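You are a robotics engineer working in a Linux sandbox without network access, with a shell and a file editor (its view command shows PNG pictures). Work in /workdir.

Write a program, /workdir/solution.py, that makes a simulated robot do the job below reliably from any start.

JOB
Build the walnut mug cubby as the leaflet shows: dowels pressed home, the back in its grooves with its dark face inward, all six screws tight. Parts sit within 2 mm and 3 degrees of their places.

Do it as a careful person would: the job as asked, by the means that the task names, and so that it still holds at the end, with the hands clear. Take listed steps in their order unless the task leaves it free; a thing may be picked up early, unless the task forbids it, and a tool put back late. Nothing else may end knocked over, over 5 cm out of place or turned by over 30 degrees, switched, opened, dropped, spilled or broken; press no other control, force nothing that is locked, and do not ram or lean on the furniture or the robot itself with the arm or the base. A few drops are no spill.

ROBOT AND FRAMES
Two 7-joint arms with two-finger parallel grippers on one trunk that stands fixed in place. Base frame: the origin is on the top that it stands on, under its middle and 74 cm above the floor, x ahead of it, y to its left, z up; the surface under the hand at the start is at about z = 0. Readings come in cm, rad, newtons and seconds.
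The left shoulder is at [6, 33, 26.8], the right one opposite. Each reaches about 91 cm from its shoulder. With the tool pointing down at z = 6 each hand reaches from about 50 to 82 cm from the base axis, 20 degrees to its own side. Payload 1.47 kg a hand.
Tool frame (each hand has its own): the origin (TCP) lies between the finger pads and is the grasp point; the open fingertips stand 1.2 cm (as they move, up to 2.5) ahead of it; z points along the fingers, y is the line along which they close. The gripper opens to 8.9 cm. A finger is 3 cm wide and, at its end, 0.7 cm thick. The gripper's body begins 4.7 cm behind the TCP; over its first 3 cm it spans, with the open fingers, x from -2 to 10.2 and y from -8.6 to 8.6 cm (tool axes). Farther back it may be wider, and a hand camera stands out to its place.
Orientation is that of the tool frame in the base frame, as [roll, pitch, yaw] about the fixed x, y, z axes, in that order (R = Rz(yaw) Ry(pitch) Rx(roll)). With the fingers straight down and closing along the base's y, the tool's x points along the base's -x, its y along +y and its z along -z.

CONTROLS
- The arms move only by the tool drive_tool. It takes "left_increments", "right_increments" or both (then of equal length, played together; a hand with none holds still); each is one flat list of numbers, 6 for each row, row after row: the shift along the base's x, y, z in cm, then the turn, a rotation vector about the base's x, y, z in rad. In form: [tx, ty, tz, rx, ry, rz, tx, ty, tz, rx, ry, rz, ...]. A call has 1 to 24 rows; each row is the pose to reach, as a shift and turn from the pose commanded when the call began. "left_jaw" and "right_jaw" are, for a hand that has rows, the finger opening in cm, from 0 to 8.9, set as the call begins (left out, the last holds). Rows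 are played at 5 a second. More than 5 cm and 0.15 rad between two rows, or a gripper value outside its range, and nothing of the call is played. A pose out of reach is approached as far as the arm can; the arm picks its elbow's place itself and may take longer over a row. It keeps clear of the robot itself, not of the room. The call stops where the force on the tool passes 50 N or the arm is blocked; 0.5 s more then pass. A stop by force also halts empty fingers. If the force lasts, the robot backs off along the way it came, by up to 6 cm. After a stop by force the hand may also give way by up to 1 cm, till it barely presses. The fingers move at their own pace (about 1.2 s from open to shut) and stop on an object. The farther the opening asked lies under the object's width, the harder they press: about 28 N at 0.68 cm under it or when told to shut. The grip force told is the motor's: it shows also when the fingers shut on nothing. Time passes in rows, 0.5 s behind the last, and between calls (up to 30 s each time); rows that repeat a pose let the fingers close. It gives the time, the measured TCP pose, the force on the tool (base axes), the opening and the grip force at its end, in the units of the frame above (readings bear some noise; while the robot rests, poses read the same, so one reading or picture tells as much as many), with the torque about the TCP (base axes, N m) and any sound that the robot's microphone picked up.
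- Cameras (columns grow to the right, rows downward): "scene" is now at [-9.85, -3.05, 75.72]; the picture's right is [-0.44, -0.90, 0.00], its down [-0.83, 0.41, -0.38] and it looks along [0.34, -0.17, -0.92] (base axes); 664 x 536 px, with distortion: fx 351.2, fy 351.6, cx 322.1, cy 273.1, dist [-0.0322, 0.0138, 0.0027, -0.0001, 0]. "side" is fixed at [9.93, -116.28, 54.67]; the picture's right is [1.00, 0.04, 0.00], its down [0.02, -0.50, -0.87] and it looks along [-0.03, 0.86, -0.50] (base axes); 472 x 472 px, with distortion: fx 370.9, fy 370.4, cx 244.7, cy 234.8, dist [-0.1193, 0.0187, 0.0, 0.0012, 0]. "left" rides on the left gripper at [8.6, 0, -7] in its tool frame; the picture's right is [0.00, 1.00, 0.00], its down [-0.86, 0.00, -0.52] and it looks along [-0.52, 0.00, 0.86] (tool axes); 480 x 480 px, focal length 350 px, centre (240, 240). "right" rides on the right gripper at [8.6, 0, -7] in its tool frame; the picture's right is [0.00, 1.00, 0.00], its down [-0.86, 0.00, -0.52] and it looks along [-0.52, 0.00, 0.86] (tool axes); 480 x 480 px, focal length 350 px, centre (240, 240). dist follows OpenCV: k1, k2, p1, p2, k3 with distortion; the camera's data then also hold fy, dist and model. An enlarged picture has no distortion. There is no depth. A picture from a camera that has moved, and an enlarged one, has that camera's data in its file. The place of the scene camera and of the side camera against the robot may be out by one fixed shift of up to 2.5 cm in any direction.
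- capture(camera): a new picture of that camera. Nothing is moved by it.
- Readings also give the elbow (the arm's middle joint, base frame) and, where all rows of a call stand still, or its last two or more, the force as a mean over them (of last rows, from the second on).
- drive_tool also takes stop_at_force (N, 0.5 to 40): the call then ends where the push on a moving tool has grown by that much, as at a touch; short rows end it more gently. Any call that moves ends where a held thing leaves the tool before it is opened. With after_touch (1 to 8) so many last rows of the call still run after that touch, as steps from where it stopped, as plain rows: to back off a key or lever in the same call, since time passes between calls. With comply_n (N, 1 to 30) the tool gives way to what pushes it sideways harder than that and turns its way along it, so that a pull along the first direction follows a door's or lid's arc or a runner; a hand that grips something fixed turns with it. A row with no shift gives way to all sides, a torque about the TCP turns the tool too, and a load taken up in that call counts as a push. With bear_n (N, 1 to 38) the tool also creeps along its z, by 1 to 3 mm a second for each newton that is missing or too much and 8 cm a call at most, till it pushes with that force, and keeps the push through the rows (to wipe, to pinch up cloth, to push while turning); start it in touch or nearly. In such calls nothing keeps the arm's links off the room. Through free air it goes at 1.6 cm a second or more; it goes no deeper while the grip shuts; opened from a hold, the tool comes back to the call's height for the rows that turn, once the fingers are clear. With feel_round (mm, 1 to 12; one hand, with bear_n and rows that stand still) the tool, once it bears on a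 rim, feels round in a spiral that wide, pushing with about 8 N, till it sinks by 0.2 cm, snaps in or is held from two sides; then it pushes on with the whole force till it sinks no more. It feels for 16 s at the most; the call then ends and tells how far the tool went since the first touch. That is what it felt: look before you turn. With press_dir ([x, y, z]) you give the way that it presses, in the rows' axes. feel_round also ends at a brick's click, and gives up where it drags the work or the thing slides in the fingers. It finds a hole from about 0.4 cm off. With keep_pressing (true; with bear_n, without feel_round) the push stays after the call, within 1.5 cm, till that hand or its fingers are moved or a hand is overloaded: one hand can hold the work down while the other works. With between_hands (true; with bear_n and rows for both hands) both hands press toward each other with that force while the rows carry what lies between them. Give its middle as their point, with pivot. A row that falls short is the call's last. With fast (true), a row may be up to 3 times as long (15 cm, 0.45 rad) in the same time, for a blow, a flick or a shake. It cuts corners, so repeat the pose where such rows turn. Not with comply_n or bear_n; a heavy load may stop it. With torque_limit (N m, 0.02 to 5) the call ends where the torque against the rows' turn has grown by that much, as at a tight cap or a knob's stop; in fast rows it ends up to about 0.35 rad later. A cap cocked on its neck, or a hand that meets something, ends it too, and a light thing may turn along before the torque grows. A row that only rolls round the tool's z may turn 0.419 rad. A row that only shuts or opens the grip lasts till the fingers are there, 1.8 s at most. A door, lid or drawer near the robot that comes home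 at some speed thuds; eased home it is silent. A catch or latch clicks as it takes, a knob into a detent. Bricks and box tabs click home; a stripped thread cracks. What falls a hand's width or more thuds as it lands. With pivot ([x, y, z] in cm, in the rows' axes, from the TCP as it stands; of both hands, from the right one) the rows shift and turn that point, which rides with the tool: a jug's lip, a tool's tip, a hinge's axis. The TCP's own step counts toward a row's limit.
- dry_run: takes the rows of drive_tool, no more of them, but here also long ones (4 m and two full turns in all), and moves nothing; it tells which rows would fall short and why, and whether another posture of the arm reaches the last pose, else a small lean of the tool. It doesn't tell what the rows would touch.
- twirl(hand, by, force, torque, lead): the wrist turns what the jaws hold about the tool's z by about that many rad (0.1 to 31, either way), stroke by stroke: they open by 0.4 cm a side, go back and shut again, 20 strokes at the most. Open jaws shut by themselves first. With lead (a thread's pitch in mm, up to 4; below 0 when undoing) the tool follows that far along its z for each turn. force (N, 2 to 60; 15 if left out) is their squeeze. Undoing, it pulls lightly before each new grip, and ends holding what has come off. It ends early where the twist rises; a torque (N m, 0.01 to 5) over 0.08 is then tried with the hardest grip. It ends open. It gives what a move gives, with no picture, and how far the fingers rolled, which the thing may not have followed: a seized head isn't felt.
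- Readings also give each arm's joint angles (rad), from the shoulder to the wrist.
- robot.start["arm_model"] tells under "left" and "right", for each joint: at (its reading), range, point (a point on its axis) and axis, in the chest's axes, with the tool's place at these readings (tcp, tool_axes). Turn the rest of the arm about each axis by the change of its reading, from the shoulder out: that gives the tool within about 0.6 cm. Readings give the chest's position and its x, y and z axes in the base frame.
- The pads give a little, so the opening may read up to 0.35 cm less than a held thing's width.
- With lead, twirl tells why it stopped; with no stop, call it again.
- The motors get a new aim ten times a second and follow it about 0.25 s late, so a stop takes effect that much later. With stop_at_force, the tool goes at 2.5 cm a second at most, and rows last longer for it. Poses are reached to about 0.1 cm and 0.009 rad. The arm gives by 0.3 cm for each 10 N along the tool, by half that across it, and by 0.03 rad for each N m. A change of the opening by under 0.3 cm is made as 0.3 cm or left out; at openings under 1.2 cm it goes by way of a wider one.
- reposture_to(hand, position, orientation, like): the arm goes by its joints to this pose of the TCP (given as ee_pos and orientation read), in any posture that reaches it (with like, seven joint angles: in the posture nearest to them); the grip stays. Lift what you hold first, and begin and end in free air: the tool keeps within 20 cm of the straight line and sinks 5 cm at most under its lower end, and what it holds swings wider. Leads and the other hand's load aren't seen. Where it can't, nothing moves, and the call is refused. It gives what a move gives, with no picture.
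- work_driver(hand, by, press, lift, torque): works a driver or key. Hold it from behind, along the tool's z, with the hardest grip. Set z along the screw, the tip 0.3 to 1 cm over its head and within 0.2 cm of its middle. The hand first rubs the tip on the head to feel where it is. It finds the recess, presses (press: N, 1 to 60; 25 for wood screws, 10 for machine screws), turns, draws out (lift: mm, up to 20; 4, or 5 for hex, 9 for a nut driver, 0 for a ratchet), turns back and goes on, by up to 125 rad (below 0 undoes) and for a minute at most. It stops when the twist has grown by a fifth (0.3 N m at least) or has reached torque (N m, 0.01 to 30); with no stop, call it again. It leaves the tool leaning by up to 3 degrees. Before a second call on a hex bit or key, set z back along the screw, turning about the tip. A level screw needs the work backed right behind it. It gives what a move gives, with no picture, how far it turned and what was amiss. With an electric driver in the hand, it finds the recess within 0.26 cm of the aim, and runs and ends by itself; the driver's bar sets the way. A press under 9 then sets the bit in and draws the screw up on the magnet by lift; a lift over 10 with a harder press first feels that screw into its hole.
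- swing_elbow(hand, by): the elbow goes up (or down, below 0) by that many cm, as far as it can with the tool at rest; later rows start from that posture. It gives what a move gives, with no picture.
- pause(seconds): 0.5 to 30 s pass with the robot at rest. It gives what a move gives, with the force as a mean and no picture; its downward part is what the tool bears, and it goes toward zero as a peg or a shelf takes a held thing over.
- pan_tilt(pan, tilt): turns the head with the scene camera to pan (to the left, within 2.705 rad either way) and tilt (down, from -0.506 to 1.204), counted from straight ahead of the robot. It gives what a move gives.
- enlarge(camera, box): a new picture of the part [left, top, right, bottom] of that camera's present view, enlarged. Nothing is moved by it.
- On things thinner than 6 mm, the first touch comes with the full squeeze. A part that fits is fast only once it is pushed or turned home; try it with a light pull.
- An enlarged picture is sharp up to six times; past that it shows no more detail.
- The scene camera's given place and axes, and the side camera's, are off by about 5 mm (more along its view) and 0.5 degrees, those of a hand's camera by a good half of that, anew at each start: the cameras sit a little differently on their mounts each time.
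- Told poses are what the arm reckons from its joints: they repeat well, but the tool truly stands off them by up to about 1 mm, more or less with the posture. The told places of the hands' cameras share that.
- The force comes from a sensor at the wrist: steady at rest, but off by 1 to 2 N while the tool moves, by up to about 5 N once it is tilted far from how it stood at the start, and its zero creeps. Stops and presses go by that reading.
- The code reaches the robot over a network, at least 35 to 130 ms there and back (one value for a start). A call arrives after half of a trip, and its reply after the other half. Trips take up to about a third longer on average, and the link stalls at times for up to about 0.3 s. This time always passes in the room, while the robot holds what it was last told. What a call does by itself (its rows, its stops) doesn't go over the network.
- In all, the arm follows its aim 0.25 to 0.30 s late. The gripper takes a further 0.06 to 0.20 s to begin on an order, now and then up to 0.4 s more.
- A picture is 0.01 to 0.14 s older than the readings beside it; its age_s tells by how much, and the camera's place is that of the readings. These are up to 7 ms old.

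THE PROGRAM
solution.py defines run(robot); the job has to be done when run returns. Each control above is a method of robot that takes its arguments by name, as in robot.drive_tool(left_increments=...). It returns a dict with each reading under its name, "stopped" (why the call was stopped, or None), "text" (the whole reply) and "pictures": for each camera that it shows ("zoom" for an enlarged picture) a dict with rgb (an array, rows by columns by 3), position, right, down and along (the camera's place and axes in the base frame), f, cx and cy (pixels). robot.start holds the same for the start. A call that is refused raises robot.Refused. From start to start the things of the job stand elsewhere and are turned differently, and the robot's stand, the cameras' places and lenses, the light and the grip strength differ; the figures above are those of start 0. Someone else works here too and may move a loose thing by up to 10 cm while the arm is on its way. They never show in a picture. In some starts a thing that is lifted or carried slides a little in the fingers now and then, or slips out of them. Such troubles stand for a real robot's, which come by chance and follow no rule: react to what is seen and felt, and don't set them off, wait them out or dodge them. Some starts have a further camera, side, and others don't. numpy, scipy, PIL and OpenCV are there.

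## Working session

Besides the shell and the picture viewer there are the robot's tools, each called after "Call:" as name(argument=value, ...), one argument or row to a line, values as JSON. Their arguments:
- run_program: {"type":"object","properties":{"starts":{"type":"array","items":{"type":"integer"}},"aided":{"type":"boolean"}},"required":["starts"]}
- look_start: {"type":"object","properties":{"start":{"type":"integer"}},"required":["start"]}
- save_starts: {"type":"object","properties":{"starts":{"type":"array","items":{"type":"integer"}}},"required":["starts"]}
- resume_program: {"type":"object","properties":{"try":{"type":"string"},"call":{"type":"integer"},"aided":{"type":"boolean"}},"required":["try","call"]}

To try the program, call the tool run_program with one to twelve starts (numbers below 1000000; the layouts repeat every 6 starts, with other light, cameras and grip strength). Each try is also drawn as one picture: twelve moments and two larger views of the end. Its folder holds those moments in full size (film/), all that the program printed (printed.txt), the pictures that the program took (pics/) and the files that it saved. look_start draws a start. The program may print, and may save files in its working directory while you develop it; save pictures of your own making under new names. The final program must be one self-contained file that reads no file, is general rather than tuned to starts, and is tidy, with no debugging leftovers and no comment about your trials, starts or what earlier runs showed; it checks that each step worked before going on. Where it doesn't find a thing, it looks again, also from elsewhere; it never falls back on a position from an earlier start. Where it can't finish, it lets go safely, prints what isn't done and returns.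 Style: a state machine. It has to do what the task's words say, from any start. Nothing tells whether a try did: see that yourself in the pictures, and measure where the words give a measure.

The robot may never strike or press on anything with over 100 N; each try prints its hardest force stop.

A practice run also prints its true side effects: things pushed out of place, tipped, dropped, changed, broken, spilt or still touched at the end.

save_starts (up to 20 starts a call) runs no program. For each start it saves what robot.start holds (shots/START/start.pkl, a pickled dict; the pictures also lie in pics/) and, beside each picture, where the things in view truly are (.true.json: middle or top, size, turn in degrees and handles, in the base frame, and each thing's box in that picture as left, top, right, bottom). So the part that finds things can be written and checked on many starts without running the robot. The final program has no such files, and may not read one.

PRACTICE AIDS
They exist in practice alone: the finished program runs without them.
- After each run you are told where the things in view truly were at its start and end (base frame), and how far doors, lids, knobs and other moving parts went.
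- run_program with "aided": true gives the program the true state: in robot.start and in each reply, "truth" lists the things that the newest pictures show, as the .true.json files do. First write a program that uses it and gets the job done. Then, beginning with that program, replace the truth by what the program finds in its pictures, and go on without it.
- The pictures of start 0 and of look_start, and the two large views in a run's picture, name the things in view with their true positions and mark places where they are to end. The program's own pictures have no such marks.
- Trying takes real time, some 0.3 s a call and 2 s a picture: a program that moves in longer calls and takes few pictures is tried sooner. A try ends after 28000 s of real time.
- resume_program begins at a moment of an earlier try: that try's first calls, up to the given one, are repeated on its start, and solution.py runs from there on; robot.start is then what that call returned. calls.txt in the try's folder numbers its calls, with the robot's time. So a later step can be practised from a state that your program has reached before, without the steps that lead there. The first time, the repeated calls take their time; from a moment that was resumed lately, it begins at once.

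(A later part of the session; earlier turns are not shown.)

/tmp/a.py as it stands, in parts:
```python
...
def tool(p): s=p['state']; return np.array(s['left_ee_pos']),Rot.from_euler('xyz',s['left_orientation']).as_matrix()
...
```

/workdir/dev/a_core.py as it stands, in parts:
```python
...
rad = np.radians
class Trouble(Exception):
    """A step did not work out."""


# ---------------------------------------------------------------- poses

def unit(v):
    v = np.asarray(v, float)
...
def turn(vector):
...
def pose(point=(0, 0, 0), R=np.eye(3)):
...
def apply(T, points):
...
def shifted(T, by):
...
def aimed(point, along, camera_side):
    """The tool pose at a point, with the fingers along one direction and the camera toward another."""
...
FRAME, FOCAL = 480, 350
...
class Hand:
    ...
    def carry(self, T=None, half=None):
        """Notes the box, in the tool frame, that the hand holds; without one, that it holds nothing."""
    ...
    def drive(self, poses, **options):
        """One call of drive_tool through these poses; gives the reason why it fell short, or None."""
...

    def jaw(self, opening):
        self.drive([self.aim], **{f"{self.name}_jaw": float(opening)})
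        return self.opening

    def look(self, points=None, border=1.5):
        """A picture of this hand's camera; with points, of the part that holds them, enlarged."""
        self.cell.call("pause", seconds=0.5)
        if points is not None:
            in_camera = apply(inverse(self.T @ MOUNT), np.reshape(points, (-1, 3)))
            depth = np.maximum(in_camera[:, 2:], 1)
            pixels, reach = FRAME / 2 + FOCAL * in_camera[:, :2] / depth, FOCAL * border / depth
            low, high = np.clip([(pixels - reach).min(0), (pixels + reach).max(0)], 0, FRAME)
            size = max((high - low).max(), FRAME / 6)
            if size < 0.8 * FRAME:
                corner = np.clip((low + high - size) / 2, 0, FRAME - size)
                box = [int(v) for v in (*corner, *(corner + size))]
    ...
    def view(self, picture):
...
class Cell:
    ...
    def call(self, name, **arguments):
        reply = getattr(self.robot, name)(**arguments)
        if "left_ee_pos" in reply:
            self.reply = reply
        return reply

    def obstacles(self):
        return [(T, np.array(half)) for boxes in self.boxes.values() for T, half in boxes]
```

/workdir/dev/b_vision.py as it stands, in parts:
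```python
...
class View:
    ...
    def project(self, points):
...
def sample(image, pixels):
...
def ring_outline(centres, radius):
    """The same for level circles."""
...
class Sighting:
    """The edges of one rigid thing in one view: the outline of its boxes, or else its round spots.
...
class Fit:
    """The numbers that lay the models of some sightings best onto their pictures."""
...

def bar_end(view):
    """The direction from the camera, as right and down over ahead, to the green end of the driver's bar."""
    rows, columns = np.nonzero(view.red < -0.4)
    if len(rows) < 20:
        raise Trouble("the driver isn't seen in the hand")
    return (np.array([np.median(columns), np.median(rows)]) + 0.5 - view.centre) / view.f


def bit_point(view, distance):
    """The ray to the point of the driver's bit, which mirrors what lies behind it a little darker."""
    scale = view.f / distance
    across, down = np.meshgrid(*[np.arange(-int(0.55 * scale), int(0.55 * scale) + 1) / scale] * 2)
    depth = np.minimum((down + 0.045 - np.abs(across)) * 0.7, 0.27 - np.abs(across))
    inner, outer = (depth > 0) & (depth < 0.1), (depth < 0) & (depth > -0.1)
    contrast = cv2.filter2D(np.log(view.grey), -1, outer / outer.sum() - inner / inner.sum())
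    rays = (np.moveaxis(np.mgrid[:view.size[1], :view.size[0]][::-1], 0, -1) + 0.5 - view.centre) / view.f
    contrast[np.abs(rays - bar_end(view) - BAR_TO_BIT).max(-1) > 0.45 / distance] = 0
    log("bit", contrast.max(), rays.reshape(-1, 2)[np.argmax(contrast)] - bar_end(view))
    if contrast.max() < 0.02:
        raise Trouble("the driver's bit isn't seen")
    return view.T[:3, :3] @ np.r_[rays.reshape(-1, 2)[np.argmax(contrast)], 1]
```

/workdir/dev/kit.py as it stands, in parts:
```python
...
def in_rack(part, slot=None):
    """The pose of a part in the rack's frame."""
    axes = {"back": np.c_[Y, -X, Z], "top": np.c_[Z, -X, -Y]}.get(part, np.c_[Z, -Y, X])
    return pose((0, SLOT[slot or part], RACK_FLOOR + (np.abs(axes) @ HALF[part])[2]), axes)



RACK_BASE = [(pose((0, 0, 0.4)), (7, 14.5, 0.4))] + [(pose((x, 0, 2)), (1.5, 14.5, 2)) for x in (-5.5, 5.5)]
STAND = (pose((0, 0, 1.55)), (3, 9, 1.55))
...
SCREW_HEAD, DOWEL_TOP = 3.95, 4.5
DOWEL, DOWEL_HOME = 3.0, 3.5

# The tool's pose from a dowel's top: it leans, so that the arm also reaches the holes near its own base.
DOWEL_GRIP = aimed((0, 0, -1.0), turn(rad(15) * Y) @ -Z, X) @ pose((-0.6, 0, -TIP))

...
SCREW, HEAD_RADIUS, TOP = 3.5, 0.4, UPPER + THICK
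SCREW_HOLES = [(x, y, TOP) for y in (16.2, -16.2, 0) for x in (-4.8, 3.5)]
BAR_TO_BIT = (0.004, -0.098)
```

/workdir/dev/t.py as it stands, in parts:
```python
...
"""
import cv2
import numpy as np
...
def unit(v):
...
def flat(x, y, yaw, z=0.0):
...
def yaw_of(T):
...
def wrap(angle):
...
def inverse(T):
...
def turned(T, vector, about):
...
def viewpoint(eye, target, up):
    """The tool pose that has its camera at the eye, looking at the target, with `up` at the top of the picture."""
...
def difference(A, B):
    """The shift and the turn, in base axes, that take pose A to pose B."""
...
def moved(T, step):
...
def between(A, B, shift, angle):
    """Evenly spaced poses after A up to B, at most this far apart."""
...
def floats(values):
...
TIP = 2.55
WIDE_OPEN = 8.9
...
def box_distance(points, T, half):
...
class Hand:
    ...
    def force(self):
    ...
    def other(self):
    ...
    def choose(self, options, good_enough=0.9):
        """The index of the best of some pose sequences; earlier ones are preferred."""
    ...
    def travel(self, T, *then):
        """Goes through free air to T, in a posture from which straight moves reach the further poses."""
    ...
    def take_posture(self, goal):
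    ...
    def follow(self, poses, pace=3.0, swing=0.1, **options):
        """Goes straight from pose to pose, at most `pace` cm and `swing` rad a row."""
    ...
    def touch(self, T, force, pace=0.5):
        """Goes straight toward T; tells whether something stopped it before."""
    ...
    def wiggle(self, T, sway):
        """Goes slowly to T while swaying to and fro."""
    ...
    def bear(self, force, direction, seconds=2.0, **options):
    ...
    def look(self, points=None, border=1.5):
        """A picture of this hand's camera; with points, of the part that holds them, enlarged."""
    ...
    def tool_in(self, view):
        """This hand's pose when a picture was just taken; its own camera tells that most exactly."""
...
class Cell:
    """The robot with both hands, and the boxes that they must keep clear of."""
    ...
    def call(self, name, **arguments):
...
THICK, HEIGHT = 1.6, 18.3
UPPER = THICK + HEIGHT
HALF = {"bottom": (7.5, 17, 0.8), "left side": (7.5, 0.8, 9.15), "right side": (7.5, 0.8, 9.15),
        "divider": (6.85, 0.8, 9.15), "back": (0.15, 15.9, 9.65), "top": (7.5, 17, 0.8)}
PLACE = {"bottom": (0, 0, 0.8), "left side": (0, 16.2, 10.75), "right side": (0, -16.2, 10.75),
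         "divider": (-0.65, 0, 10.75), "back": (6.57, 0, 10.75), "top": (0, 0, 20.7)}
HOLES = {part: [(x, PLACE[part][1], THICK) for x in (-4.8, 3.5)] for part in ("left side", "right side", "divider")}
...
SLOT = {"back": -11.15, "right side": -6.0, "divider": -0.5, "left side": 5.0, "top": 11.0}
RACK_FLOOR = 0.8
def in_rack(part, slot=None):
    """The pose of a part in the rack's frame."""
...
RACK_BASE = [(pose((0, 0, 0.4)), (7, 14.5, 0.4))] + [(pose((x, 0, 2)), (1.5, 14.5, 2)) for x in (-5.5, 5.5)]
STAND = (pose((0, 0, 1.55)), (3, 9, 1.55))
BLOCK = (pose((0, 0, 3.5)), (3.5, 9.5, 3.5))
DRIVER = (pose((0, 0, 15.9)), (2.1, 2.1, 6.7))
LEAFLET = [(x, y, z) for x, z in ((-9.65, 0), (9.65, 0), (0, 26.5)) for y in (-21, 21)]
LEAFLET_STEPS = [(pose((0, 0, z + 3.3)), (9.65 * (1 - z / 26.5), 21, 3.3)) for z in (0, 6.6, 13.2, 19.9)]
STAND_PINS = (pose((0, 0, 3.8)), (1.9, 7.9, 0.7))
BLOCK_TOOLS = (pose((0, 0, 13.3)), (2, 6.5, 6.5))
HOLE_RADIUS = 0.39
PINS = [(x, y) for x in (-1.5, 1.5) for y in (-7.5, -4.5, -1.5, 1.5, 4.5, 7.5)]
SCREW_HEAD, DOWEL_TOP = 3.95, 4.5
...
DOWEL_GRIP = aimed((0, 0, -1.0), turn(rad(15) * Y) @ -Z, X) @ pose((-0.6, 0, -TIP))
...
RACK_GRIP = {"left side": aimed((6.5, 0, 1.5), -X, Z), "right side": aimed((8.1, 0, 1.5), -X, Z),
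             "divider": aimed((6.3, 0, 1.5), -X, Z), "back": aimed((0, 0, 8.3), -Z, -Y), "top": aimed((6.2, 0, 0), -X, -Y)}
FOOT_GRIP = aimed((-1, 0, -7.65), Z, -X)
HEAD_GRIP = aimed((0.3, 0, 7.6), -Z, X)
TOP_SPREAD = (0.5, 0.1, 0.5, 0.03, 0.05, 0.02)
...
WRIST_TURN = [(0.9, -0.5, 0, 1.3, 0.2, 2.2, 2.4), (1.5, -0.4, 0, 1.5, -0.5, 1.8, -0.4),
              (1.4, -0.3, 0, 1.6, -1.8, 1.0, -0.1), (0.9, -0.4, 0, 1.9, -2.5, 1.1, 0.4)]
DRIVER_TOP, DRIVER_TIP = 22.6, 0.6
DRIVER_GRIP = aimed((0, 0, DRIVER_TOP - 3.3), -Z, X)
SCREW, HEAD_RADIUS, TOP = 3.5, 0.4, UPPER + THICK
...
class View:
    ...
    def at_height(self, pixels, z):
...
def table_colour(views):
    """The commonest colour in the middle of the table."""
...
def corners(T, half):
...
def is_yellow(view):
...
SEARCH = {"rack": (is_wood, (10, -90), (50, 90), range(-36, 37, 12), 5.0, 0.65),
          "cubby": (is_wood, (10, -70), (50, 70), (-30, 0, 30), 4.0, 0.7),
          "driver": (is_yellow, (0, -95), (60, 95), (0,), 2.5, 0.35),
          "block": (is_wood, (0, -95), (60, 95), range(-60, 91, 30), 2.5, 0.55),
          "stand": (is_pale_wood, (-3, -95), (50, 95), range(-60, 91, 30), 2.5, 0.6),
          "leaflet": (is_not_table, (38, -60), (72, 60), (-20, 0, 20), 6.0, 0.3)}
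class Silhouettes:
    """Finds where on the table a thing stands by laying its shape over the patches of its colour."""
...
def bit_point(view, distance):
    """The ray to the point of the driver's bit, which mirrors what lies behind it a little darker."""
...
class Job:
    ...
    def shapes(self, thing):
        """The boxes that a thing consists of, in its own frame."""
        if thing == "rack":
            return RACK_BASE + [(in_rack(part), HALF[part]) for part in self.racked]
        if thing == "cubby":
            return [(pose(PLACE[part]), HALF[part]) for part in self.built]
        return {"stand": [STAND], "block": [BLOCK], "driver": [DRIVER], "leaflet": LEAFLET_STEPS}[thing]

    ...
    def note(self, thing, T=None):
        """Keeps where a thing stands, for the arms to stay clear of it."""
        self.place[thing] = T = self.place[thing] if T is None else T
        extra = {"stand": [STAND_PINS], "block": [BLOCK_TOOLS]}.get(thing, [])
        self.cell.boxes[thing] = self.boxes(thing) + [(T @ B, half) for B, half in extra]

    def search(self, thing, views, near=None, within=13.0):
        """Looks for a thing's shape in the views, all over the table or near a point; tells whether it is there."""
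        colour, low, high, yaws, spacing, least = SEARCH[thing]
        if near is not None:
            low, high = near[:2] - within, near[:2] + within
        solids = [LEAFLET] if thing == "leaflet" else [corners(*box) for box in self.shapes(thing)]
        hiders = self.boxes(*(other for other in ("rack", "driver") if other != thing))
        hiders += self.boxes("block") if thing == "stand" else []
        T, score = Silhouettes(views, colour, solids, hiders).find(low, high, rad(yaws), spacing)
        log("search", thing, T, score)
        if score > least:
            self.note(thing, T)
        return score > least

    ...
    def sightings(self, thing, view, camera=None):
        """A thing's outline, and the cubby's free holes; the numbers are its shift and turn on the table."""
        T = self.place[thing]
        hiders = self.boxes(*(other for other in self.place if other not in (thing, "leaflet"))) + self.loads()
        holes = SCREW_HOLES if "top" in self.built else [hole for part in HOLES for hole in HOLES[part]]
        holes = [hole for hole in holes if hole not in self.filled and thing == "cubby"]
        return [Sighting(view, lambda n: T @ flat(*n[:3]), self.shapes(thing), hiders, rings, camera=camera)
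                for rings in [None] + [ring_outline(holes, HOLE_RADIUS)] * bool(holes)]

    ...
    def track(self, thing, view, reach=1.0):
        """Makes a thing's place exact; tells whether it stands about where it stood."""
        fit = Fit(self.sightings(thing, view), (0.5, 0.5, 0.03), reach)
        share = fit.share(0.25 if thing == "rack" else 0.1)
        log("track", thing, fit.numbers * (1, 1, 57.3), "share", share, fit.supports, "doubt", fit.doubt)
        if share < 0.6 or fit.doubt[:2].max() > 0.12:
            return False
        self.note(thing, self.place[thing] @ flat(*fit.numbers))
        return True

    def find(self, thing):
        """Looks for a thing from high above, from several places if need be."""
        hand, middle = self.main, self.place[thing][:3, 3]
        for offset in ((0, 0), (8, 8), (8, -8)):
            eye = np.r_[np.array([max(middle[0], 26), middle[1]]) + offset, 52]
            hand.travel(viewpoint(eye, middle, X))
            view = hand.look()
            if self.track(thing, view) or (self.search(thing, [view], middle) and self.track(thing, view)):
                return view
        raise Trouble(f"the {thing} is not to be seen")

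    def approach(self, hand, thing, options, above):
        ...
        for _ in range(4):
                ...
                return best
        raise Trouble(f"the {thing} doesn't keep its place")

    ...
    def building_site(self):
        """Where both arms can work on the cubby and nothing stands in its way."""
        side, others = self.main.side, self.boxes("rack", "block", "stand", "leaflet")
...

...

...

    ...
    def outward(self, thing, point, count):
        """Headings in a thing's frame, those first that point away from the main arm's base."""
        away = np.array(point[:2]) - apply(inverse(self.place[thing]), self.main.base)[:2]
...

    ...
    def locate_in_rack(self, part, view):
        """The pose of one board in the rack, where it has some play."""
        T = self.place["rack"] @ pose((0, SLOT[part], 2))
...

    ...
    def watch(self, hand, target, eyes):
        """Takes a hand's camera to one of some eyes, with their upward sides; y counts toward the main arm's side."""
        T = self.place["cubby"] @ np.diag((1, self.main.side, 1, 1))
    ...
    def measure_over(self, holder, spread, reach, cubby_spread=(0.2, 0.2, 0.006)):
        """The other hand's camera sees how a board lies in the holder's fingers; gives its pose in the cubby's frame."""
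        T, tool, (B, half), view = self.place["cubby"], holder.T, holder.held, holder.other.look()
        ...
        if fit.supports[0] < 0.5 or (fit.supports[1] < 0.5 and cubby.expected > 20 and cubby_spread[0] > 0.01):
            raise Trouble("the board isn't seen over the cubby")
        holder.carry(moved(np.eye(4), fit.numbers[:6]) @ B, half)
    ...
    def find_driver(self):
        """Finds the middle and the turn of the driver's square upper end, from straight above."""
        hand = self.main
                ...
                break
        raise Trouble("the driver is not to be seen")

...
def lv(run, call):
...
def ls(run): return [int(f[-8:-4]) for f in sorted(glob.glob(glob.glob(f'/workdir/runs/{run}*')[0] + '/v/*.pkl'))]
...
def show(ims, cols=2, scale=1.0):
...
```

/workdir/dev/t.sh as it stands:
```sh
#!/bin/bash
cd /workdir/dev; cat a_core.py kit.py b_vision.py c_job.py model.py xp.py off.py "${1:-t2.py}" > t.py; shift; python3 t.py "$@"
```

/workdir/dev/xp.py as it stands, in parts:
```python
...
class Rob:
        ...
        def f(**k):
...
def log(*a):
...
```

```bash
cd /workdir/dev; mkdir -p old; cp a_core.py kit.py b_vision.py c_job.py xp.py old/; mv e[0-9]*.py explib*.py kin0.py base1.py t1.py fake.py old/ 
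python3 - <<'E'
import re
s=open('a_core.py').read()
s=s.replace('''    """A step did not work out."""
''','''    """A step did not work out."""


class Lost(Trouble):
    """A thing has left the fingers."""
''')
s=s.replace('''    def jaw(self, opening):
        self.drive([self.aim], **{f"{self.name}_jaw": float(opening)})
        return self.opening
''','''    def jaw(self, opening):
        self.drive([self.aim], **{f"{self.name}_jaw": float(opening)})

    def grasp(self, width):
        """Shuts the fingers; tells whether they hold something of this width."""
        self.jaw(0)
        return max(width - 0.36, 0.4 * width) < self.opening < width + 0.2

    def release(self, opening):
        self.carry()
        self.jaw(opening)

    def rise(self, by, pace=3.0):
        self.line(shifted(self.aim, by * Z), pace)
''')
s=s.replace('''        if "left_ee_pos" in reply:
            self.reply = reply
        return reply
''','''        if "left_ee_pos" in reply:
            self.reply = reply
        for hand in self.hands:
            if hand.held and hand.opening < 0.8 * min(hand.held[1]):
                hand.carry()
                hand.aim = hand.T
                raise Lost(f"what the {hand.name} hand held has slipped out")
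        return reply
''')
open('a_core.py','w').write(s)

s=open('kit.py').read()
s=s.replace('''DOWEL, DOWEL_HOME = 3.0, 3.5
''','''DOWEL, DOWEL_HOME, DOWEL_HALF = 3.0, 3.5, (0.4, 0.4, 1.5)
''')
s=s.replace('''# The tool's pose from a dowel's top: it leans''','''# The tool's pose from a dowel's middle: it leans''').replace('aimed((0, 0, -1.0), turn(rad(15)','aimed((0, 0, 0.5), turn(rad(15)')
s=s.replace('''BAR_TO_BIT = (0.004, -0.098)
''','''PICKED_UP = SCREW_HEAD + 1.75

# As seen by the hand's camera: from the end of the driver's bar to its bit, and that end's shift for each cm of slide.
BAR_TO_BIT, BAR_SHIFT = (0.004, -0.077), -0.0168
''')
s=s.replace("HALF[part])[2]), axes)\n\n\n\n","HALF[part])[2]), axes)\n\n\n")
open('kit.py','w').write(s)

s=open('b_vision.py').read()
a=s.index('\n\n\ndef bar_end'); b=s.index('def bit_point')
s=s[:a].rstrip('\n')+'''


def dowel_slide(view, T):
    """How much lower than the pose T says the end of a held dowel is seen."""
    slide = np.arange(-0.8, 1.6, 0.02)
    end = np.outer(slide + DOWEL / 2 + 0.12, -Z)
    yellow = np.mean([sample(view.yellow, view.project(apply(T, end + y * Y))) for y in (-0.1, 0, 0.1)], 0)
    fall = -ndimage.gaussian_filter1d(yellow, 4, order=1, mode="nearest") / 0.02
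    log("dowel slide", slide[np.argmax(fall)], fall.max())
    return slide[np.argmax(fall)] if fall.max() > 0.35 else 0.0


def bar_end(view):
    """The direction from the camera, as right and down over ahead, to the green end of the driver's bar."""
    rows, columns = np.nonzero(ndimage.binary_opening(view.red < -0.3, iterations=2))
    if len(rows) < 20:
        raise Trouble("the driver isn't seen in the hand")
    middle = np.median(columns)
    return (np.array([middle + 0.5, rows[np.abs(columns - middle) < 0.008 * view.f].min(initial=FRAME)]) - view.centre) / view.f


def screw_hangs(view, tip):
    """Whether a steel shank, bluer than what lies beside it, is seen under the bit."""
    line = tip + np.outer(np.linspace(1.2, 2.9, 12), Z)
    across = np.array([sample(view.yellow, view.project(apply(view.tool, line + y * Y))) for y in (-0.6, -0.12, 0, 0.12, 0.6)])
    log("shank", np.median(across[[0, 4]].min(0) - across[1:4].min(0)))
    return np.median(across[[0, 4]].min(0) - across[1:4].min(0)) > 0.05


def screw_head(view, point):
    """How far from a point the bright head of a screw is seen, or None."""
    rim = Sighting(view, lambda n: pose((*n[:2], 0)), rings=ring_outline(point, HEAD_RADIUS), image=100 * view.red)
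    fit = Fit([rim], (0.2, 0.2), 0.5)
    log("head", fit.numbers, fit.support, rim.expected)
    return np.r_[fit.numbers, 0] if fit.support > 0.6 else None


'''+s[b:]
open('b_vision.py','w').write(s)
E
cat > t2.py <<'E'
for c in ls('052')[9:]:
    v,j=lv('052',c)
    if v.f<400: continue
    print(c, screw_hangs(v, getattr(j,'tip',np.array([.23,0,18.7]))))
for c,th,p in ((836,'stand',0),(865,'stand',0),(840,'stand',0),(843,'stand',0),(874,'stand',0),(857,'cubby',SCREW_HOLES[0]),(888,'cubby',SCREW_HOLES[1]),(853,'cubby',SCREW_HOLES[0])):
    v,j=lv('052',c)
    P=apply(j.place[th],(*j.screws[0],SCREW_HEAD) if th=='stand' else p); print(c)
    screw_head(v,P)
    rim = Sighting(v, lambda n: pose((*n[:2], 0)), rings=ring_outline(P, HEAD_RADIUS), image=-v.grey); f=Fit([rim],(.2,.2),.5); print('   grey',f.numbers,f.support)
E
./t.sh t2.py
```

```text
shank -0.000451
830 False
shank 0.303
836 True
shank 0.237
840 True
shank 0.271
843 True
shank 0.113
853 True
shank -0.022
857 False
shank 0.294
865 True
shank 0.208
869 True
shank 0.108
874 True
shank 0.141
884 True
shank 0.00159
888 False
836
head [0.079 0.063] 0.938 16
   grey [0.077 0.072] 1.0
865
head [-0.007  0.014] 1 16
   grey [-0.008  0.021] 1.0
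840
head [-0.016 -0.026] 0.25 16
   grey [-0.046 -0.053] 0.25
843
head [-0.016  0.038] 0.0625 16
   grey [0. 0.] 0.0
874
head [0. 0.] 0 16
   grey [0. 0.] 0.0
857
head [-0.145  0.039] 1 16
   grey [-0.148  0.039] 1.0
888
head [ 0.052 -0.014] 1 16
   grey [ 0.05  -0.017] 1.0
853
head [ 0.009 -0.113] 0.188 16
   grey [-0.023  0.008] 0.125
```

```bash
cd /workdir/dev; cat > c_table.py <<'E'


# ---------------------------------------------------------------- the things on the table

class Table:
    """What is known of the things on the table, and the ways to look for them.

    The main hand is the one before which the kit lies; the other one is the far hand."""

    def __init__(self, robot):
        self.cell = Cell(robot)
        self.main, self.far = self.cell.hands
        self.place = {}
        self.racked, self.built, self.filled = list(SLOT), ["bottom"], []

    def shapes(self, thing):
        """The boxes that a thing consists of, in its own frame."""
        if thing == "rack":
            return RACK_BASE + [(in_rack(part), HALF[part]) for part in self.racked]
        if thing == "cubby":
            return [(pose(PLACE[part]), HALF[part]) for part in self.built]
        return {"stand": [STAND], "block": [BLOCK], "driver": [DRIVER], "leaflet": LEAFLET_STEPS}[thing]

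    def boxes(self, *things):
        return [(self.place[thing] @ T, half) for thing in things if thing in self.place for T, half in self.shapes(thing)]

    def loads(self):
        return [(hand.T @ hand.held[0], hand.held[1]) for hand in self.cell.hands if hand.held]

    def hiders(self, *but):
        return self.boxes(*(thing for thing in self.place if thing not in ("leaflet", *but)))

    def note(self, thing, T=None):
        """Keeps where a thing stands, for the arms to stay clear of it."""
        self.place[thing] = T = self.place[thing] if T is None else T
        extra = {"stand": [STAND_PINS], "block": [BLOCK_TOOLS]}.get(thing, [])
        self.cell.boxes[thing] = self.boxes(thing) + [(T @ B, half) for B, half in extra]

    def add_part(self, part):
        self.built.append(part)
        self.note("cubby")

    def search(self, thing, views, near=None, within=13.0):
        """Looks for a thing's shape in the views, all over the table or near a point; tells whether it is there."""
        colour, low, high, yaws, spacing, least = SEARCH[thing]
        if near is not None:
            low, high = near[:2] - within, near[:2] + within
        solids = [LEAFLET] if thing == "leaflet" else [corners(*box) for box in self.shapes(thing)]
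        hiders = self.boxes(*(other for other in ("rack", "driver") if other != thing)) + self.loads()
        hiders += self.boxes("block") if thing == "stand" else []
        T, score = Silhouettes(views, colour, solids, hiders).find(low, high, rad(yaws), spacing)
        log("search", thing, T, score)
        if score > least:
            self.note(thing, T)
        return score > least

    def sightings(self, thing, view, camera=None):
        """A thing's outline, and the cubby's free holes; the numbers are its shift and turn on the table."""
        T, hiders = self.place[thing], self.hiders(thing) + self.loads()
        holes = SCREW_HOLES if "top" in self.built else [hole for part in HOLES for hole in HOLES[part]]
        holes = [hole for hole in holes if hole not in self.filled and thing == "cubby"]
        return [Sighting(view, lambda n: T @ flat(*n[:3]), self.shapes(thing), hiders, rings, camera=camera)
                for rings in [None] + [ring_outline(holes, HOLE_RADIUS)] * bool(holes)]

    def track(self, thing, view):
        """Makes a thing's place exact; tells whether it stands about where it stood."""
        fit = Fit(self.sightings(thing, view), (0.5, 0.5, 0.03), 1.0)
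        share = fit.share(0.25 if thing == "rack" else 0.1)
        log("track", thing, fit.numbers * (1, 1, 57.3), "share", share, fit.supports, "doubt", fit.doubt)
        if share < 0.6 or fit.doubt[:2].max() > 0.12:
            return False
        self.note(thing, self.place[thing] @ flat(*fit.numbers))
        return True

    def find(self, thing):
        """Looks for a thing from high above, from several places if need be."""
        hand, middle = self.main, self.place[thing][:3, 3]
        for offset in ((0, 0), (8, 8), (8, -8)):
            eye = np.r_[np.array([max(middle[0], 26), middle[1]]) + offset, 52]
            hand.travel(viewpoint(eye, middle, X))
            view = hand.look()
            if self.track(thing, view) or (self.search(thing, [view], middle) and self.track(thing, view)):
                return view
        raise Trouble(f"the {thing} is not to be seen")

    def find_driver(self):
        """Finds the middle and the turn of the driver's square upper end, from straight above."""
        hand = self.main
        for _ in range(4):
            T = self.place["driver"]
            hand.travel(viewpoint(T[:3, 3] + 50 * Z, T[:3, 3], X))
            view = hand.look(apply(T, (0, 0, DRIVER_TOP)), 6)
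            patches = cv2.findContours(is_yellow(view).astype(np.uint8), cv2.RETR_EXTERNAL, cv2.CHAIN_APPROX_NONE)[0]
            outline = max(patches, key=cv2.contourArea, default=np.zeros((1, 1, 2)))[:, 0] + 0.5
            middle, size, angle = cv2.minAreaRect(view.at_height(outline, DRIVER_TOP - 0.5)[:, :2].astype(np.float32))
            log("driver", middle, size, angle)
            if np.abs(np.subtract(size, 4.2)).max() < 0.35:
                self.note("driver", flat(*middle, yaw_of(T) + wrap(4 * (rad(angle) - yaw_of(T))) / 4))
                return
            if not self.search("driver", [hand.look()], T[:3, 3]):
                break
        raise Trouble("the driver is not to be seen")

    def approach(self, thing, options, above):
        """Takes the main hand over the best of some poses in a thing's frame and looks; gives that pose and the view."""
        hand = self.main
        for _ in range(4):
            targets = [self.place[thing] @ option for option in options]
            best = hand.choose([[shifted(T, above * Z), T] for T in targets])
            hand.travel(shifted(targets[best], above * Z), targets[best])
            view = hand.look()
            if not self.track(thing, view):
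                self.find(thing)
            elif np.linalg.norm((self.place[thing] @ options[best] - targets[best])[:3, 3]) < 1.2:
                return self.place[thing] @ options[best], view
        raise Trouble(f"the {thing} doesn't keep its place")

    def outward(self, thing, point, count):
        """Headings in a thing's frame, those first that point away from the main arm's base."""
        away = np.array(point[:2]) - apply(inverse(self.place[thing]), self.main.base)[:2]
        return sorted(np.arange(count) * 2 * np.pi / count, key=lambda h: -away @ (np.cos(h), np.sin(h)))

    def watch(self, hand, target, eyes):
        """Takes a hand's camera to one of some eyes, with their upward sides; y counts toward the main arm's side."""
        T = self.place["cubby"] @ np.diag((1, self.main.side, 1, 1))
        options = [viewpoint(apply(T, eye), apply(T, target), T[:3, :3] @ up) for eye, up in eyes]
        hand.travel(options[hand.choose([[option] for option in options])])

    def park(self, hand):
        hand.travel(aimed(hand.base + (24, 8 * hand.side, 48), -Z, X))

    def building_site(self):
        """Where both arms can work on the cubby and nothing stands in its way."""
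        side, others = self.main.side, self.boxes("rack", "block", "stand", "leaflet")
        rim = np.array([(x, y, 1) for x in np.linspace(-7.5, 7.5, 5) for y in np.linspace(-17, 17, 9)])

        def cost(T):
            gap = min(box_distance(apply(T, rim), B, half).min() for B, half in others)
            return np.hypot(T[0, 3] - 28.5, (T[1, 3] - 24 * side) / 1.5) + 2 * max(3.8 - gap, 0)

        return min((flat(x, y * side, rad(4) * side) for x in np.arange(25, 30, 0.5) for y in range(19, 30)), key=cost)

    def locate_in_rack(self, part, view):
        """The pose of one board in the rack, where it has some play."""
        rack, slot = self.place["rack"], pose((0, SLOT[part], 2))
        others = [(rack @ B, half) for B, half in RACK_BASE + [(in_rack(p), HALF[p]) for p in self.racked if p != part]]
        board = Sighting(view, lambda n: rack @ slot @ moved(np.eye(4), n[:6]) @ inverse(slot) @ in_rack(part),
                         [(np.eye(4), HALF[part])], others + self.boxes("cubby"))
        fit = Fit([board], (0.5, 0.15, 0.05, 0.015, 0.002, 0.015), 1.0)
        log("in rack", part, fit.numbers, fit.support, fit.share(0.1), fit.doubt)
        return board.place(fit.numbers)

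    def measure_held(self, holder, views):
        """Finds how a board lies in a hand, which these views show."""
        (T, half), tool = holder.held, holder.tool_in(views[0])
        sightings = [Sighting(view, lambda n: tool @ moved(np.eye(4), n[:6]) @ T, [(np.eye(4), half)], self.hiders())
                     for view in views]
        for reach, slide in ((2.0, 0.4), (3.5, 1.5)):
            fit = Fit(sightings, (slide, 0.15, slide, 0.015, 0.08, 0.008), reach)
            share = fit.share(0.08)
            log("held", holder.name, fit.numbers, "share", share, fit.support, "doubt", fit.doubt)
            if share > 0.75 or (share > 0.6 and slide > 1):
                holder.carry(moved(np.eye(4), fit.numbers) @ T, half)
                return
        raise Trouble(f"the board isn't seen in the {holder.name} hand")

    def measure_over(self, holder, spread, reach, cubby_spread=(0.2, 0.2, 0.006)):
        """The other hand's camera sees how a board lies in the holder's fingers; gives its pose in the cubby's frame."""
        T, tool, (B, half), view = self.place["cubby"], holder.T, holder.held, holder.other.look()
        gripper = [(tool @ pose((0, 0, -3)), (1.7, 2.3, 5.7)), (tool @ pose((0, 0, -12)), (6, 6, 8))]
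        mount = np.repeat((0.3, 0.006), 3) * (1 if holder is self.main else 0.1)

        def camera(n):
            return view.T @ moved(np.eye(4), n[9:15])

        board = Sighting(view, lambda n: tool @ moved(np.eye(4), n[:6]) @ B, [(np.eye(4), half)],
                         self.hiders("driver") + gripper, camera=camera)
        cubby = Sighting(view, lambda n: T @ flat(*n[6:9]), self.shapes("cubby"),
                         self.hiders("cubby", "driver") + self.loads() + gripper, camera=camera)
        fit = Fit([board, cubby], (*spread, *cubby_spread, *mount), reach)
        relative = inverse(cubby.place(fit.numbers)) @ board.place(fit.numbers)
        log("over", fit.numbers[:9], fit.supports, cubby.expected, relative, fit.doubt[:9])
        if fit.supports[0] < 0.5 or (fit.supports[1] < 0.5 and cubby.expected > 20 and cubby_spread[0] > 0.01):
            raise Trouble("the board isn't seen over the cubby")
        holder.carry(moved(np.eye(4), fit.numbers[:6]) @ B, half)
        self.note("cubby", cubby.place(fit.numbers))
        return relative

    def measure_laid_top(self):
        """The shift and turn by which the loose top lies off the uprights, as seen from behind and from one end."""
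        T, views = self.place["cubby"], []
        for eyes in ([((22, 10, 45), X)], [((0, 25, 48), Y), ((4, 25, 48), X)]):
            self.watch(self.main, (0, 0, 15), eyes)
            views.append(self.main.look())
        *frame, top = self.shapes("cubby")
        sightings = [Sighting(view, place, boxes, self.hiders("cubby") + [(T @ B, half) for B, half in rest])
                     for view in views for place, boxes, rest in ((lambda n: T @ flat(*n[:3]), frame, [top]),
                                                                  (lambda n: T @ flat(*n[:3]) @ flat(*n[3:6]), [top], frame))]
        fit = Fit(sightings, (0.3, 0.3, 0.01, 0.5, 0.5, 0.02), 1.5)
        log("laid top", fit.numbers, fit.supports, fit.doubt)
        if fit.share(0.15) < 0.6:
            raise Trouble("the top isn't seen on the cubby")
        self.note("cubby", T @ flat(*fit.numbers[:3]))
        return fit.numbers[3:]
E
cat > d_job.py <<'E'


# ---------------------------------------------------------------- the job

class Job(Table):
    """The states of the job. Each does one step, checks it and gives the next state; after a Trouble it is tried again."""

    TRIES = 4

    def __init__(self, robot):
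        super().__init__(robot)
        self.dowels, self.screws = [], []
        self.part = self.hole = self.spot = None
        self.holster = self.tip = self.bar = self.screw_on = None
        self.visits, self.again = Counter(), False

    def enter(self, state):
        """Counts the tries at a state since the last progress, and gives up after too many."""
        key = state.__name__, len(self.built), len(self.filled)
        self.visits[key] += 1
        self.again = self.visits[key] > 1
        return state if self.visits[key] <= self.TRIES else self.give_up

    def next_step(self):
        """Chooses the leaflet's next step."""
        for self.part in PLACE:
            for self.hole in HOLES.get(self.part, ()):
                if self.hole not in self.filled:
                    return self.fetch_dowel
            if self.part not in self.built:
                return self.fetch_board
        for self.hole in SCREW_HOLES:
            if self.hole not in self.filled:
                return self.fetch_screw if self.main.held else self.fetch_driver
        return self.return_driver if self.main.held else self.finish

    # getting ready

    def survey(self):
        """Both hands look over the whole table from above."""
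        cell = self.cell
        left, right = cell.hands
        cell.boxes["unseen"] = [(pose((45, 0, 13.5)), (30, 100, 13.5))]
        for hand in cell.hands:
            hand.jaw(WIDE_OPEN)
            hand.follow([shifted(hand.T, max(40 - hand.T[2, 3], 0) * Z)], 4.5)
        pictures = {left: [], right: []}
        for x, step in ((30, 0), (38, 14), (24, -14)):
            for hand, y in ((left, 66), (right, -2), (right, -34), (right, -66), (left, 34)):
                y = np.clip(y + step, -70, 70)
                hand.travel(viewpoint((x, y, 60), (x, y, 0), X))
                pictures[hand].append(hand.look().picture)
            for hand in cell.hands:
                hand.table_colour = table_colour([hand.view(picture) for picture in pictures[hand]])
            views = [hand.view(picture) for hand in cell.hands for picture in pictures[hand]]
            for thing in SEARCH:
                if thing not in self.place and (thing != "block" or "driver" in self.place):
                    self.search(thing, views, self.place["driver"][:3, 3] if thing == "block" else None, 8.0)
            if len(self.place) == len(SEARCH):
                break
        else:
            raise Trouble("not found: " + ", ".join(thing for thing in SEARCH if thing not in self.place))
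        del cell.boxes["unseen"]
        self.main, self.far = (left, right) if self.place["cubby"][1, 3] > 0 else (right, left)
        self.park(self.far)
        return self.square_up

    def square_up(self):
        """Slides the bottom to the building site under the shut fingertips."""
        hand, site = self.main, self.building_site()
        for _ in range(12):
            self.find("cubby")
            T = self.place["cubby"]
            spots = np.array([(0, 0, THICK), (0, 11, THICK), (0, -11, THICK)])
            misses = np.linalg.norm(apply(site, spots) - apply(T, spots), axis=1)
            log("site", site, "cubby", T, misses)
            if misses.max() < 1.1:
                return self.calibrate
            spot = spots[0] if misses[0] > 2.0 else spots[np.argmax(misses)]
            start, goal = apply(T, spot), apply(site, spot)
            lean = 0.35 * unit((hand.base - start) * (1, 1, 0))
            press = aimed(start + 0.6 * Z, lean - Z, -lean) @ pose((0, 0, -TIP))
            hand.travel(shifted(press, 4 * Z), press, shifted(press, goal - start))
            hand.jaw(0)
            hand.line(shifted(press, Z))
            if hand.touch(shifted(press, -0.9 * Z), 4):
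                hand.drive([hand.aim] * 4 + between(hand.aim, shifted(hand.aim, goal - start), 0.6, 0.1)[:20],
                           bear_n=14, press_dir=floats(-Z))
            hand.rise(6)
            hand.jaw(WIDE_OPEN)
        raise Trouble("the bottom doesn't come to lie where it can be worked on")

    def calibrate(self):
        """Finds how the main hand's camera sits on its mount, from looks at the bottom from several sides."""
        hand, T, views = self.main, self.place["cubby"], []
        for eye, up in (((0, 0, 36), X), ((13, 0, 30), X), ((3, 17, 30), Y), ((3, -17, 30), -Y)):
            hand.travel(viewpoint(apply(T, eye), apply(T, (0, 0, THICK)), up))
            views.append(hand.look())

        def camera(k):
            return lambda n: shifted(views[k].told @ moved(np.eye(4), n[3:9]), n[9 + 3 * k:12 + 3 * k])

        sightings = [sighting for k, view in enumerate(views) for sighting in self.sightings("cubby", view, camera(k))]
        fit = Fit(sightings, (1, 1, 0.05, *[0.3] * 3, *[0.006] * 3, *[0.04] * 3 * len(views)), 1.0)
        log("calibration", fit.numbers[:9], fit.supports, fit.doubt[:9])
        if min(fit.supports[::2]) < 0.5:
            return self.square_up
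        hand.camera_error = moved(np.eye(4), fit.numbers[3:9])
        self.note("cubby", T @ flat(*fit.numbers[:3]))
        return self.sort_pins

    def sort_pins(self):
        """Tells the screws in the stand from the dowels by their colour."""
        self.find("stand")
        heads = apply(self.place["stand"], [(*pin, SCREW_HEAD) for pin in PINS])
        view = self.main.look(heads)
        redness = sample(view.red, view.project(heads))
        order = np.argsort(redness)
        log("pins", redness)
        if redness[order[6]] - redness[order[5]] < 0.04:
            raise Trouble("the screws can't be told from the dowels")
        self.screws, self.dowels = [PINS[k] for k in order[:6]], [PINS[k] for k in order[6:]]
        return self.next_step()

    # pressing and feeling with the shut fingertips

    def press_home(self, spot, R, force, sway=None):
        """Presses down on a spot, rocking along `sway`; tells whether it went home."""
        hand, home = self.main, pose(spot, R) @ pose((0, 0, -TIP))
        hand.line(shifted(home, 2.6 * Z))
        hand.jaw(0)
        rest, stalls = hand.force, 0
        hand.touch(shifted(home, -0.3 * Z), 3, 0.3)
        for _ in range(20):
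            before, push = hand.T[2, 3], hand.force - rest
            goal = shifted(hand.aim, np.r_[0.035 * push[:2], -np.clip(0.03 * (force + 2 - push[2]), -0.3, 0.6)])
            rows, firm = between(hand.aim, goal, 0.25, 0.1), push[2] > 0.8 * force
            if firm and sway is not None:
                rows += [shifted(goal, np.sin(k * np.pi / 4) * sway) for k in range(1, 17)] + [goal]
            stopped = hand.drive(rows)
            height = hand.T[2, 3] - home[2, 3]
            log("   press", hand.force - rest, "height", height, stopped)
            stalls += firm and hand.T[2, 3] > before - 0.04
            if stopped or height < -0.6 or stalls > (height > 0.05) * 2:
                break
        log("pressed", height, hand.force - rest, stopped)
        hand.line(shifted(home, 3.5 * Z), 1.0)
        return abs(height + 0.2) < 0.32

    def upright_at(self, point):
        """The tool's pose with the shut fingertips on a point of the cubby."""
        T = self.place["cubby"]
        return aimed(apply(T, point), -Z, T[:3, 0]) @ pose((0, 0, -TIP))

    def height_at(self, point, force, start=1.5):
        """How far above a point of the cubby the shut fingertips meet something, pushing with this force."""
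        hand, home = self.main, self.upright_at(point)
        hand.jaw(0)
        hand.travel(shifted(home, (start + 3) * Z), home)
        hand.line(shifted(home, start * Z))
        hand.touch(shifted(home, -0.8 * Z), force, 0.2)
        height = hand.T[2, 3] - home[2, 3]
        log("height", point, height)
        hand.line(shifted(home, (start + 3) * Z))
        return height

    # the dowels

    def fetch_dowel(self):
        hand = self.main
        pin = min(self.dowels, key=lambda pin: np.linalg.norm(apply(self.place["stand"], (*pin, 0)) - hand.base))
        grips = [flat(*pin, heading, DOWEL_TOP - DOWEL / 2) @ DOWEL_GRIP for heading in self.outward("stand", pin, 4)]
        hand.jaw(2.0)
        grip, _ = self.approach("stand", grips, 7)
        hand.line(shifted(grip, 1.6 * Z))
        hand.touch(grip, 5)
        if hand.T[2, 3] > grip[2, 3] + 0.35 or not hand.grasp(2 * DOWEL_HALF[0]):
            hand.jaw(2.0)
            hand.rise(5)
            raise Trouble("the fingers don't get the dowel")
        hand.carry(inverse(hand.T) @ grip @ inverse(DOWEL_GRIP), DOWEL_HALF)
        hand.rise(5, 1.0)
        self.dowels.remove(pin)
        return self.set_dowel

    def set_dowel(self):
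        """Puts the dowel into its hole as far as the fingers can push it."""
        hand, hole = self.main, self.hole
        rims = [flat(*hole[:2], heading, THICK + DOWEL / 2) @ inverse(hand.held[0]) for heading in self.outward("cubby", hole, 12)]
        rim, view = self.approach("cubby", rims, 4)
        slide = dowel_slide(view, view.tool @ hand.held[0])
        if abs(slide) > 0.15:
            hand.carry(hand.held[0] @ pose(-slide * Z), DOWEL_HALF)
            rim = shifted(rim, slide * Z)
        hand.line(shifted(rim, 0.5 * Z))
        hand.touch(shifted(rim, -0.9 * Z), 4, 0.15)
        log("sunk", rim[:3, 3] - hand.T[:3, 3])
        if hand.T[2, 3] > rim[2, 3] - 0.28:
            hand.bear(10, -Z, feel_round=4)
            log("felt", rim[:3, 3] - hand.T[:3, 3], self.cell.reply["stopped"])
        if not 0.28 < rim[2, 3] - hand.T[2, 3] < 1.3:
            hand.rise(4)
            raise Trouble("the dowel doesn't find its hole")
        hand.touch(shifted(hand.aim, -1.0 * Z), 11, 0.1)
        log("pushed", rim[:3, 3] - hand.T[:3, 3])
        self.spot = inverse(self.place["cubby"]) @ pose((*(hand.T @ hand.held[0])[:2, 3], DOWEL_HOME), hand.aim[:3, :3])
        hand.release(2.0)
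        hand.rise(2.5)
        return self.press_dowel

    def press_dowel(self):
        hand = self.main
        if self.again:
            self.approach("cubby", [self.spot @ pose((0, 0, -TIP))], 6)
        spot = self.place["cubby"] @ self.spot
        if not self.press_home(spot[:3, 3], spot[:3, :3], 34):
            raise Trouble("the dowel isn't home")
        self.filled.append(self.hole)
        return self.next_step()

    # boards in the hands

    def fetch_board(self):
        hand, part = self.main, self.part
        thickness = 2 * min(HALF[part])
        self.find("rack")
        hand.jaw(thickness + 1.6)
        _, view = self.approach("rack", [in_rack(part) @ RACK_GRIP[part]], 12)
        grip = self.locate_in_rack(part, view) @ RACK_GRIP[part]
        hand.line(shifted(grip, 5 * Z))
        hand.touch(grip, 6)
        log("at board", hand.T[:3, 3] - grip[:3, 3])
        if hand.T[2, 3] > grip[2, 3] + 0.7 or not hand.grasp(thickness):
            hand.jaw(thickness + 1.6)
            hand.rise(8)
            raise Trouble(f"the fingers don't get the {part}")
        hand.carry(pose(apply(inverse(hand.T), grip[:3, 3]) * (1, 0, 1)) @ inverse(RACK_GRIP[part]), HALF[part])
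        self.racked.remove(part)
        self.note("rack")
        return self.lift_board

    def lift_board(self):
        hand = self.main
        for height, pace in ((RACK_FLOOR + 5, 1.0), (RACK_FLOOR + 23, 2.0)):
            lowest = corners(*self.loads()[0])[:, 2].min()
            hand.rise(max(height - lowest, 0), pace)
        return {"back": self.start_back, "top": self.pass_top}.get(self.part, self.pass_foot)

    def meeting(self, x, y, heading):
        """A board's pose in the air between the arms, lying flat with its z toward the main arm's side."""
        side = self.main.side
        along, across = (np.array([np.cos(a), side * np.sin(a), 0]) for a in (rad(heading), rad(heading + 90)))
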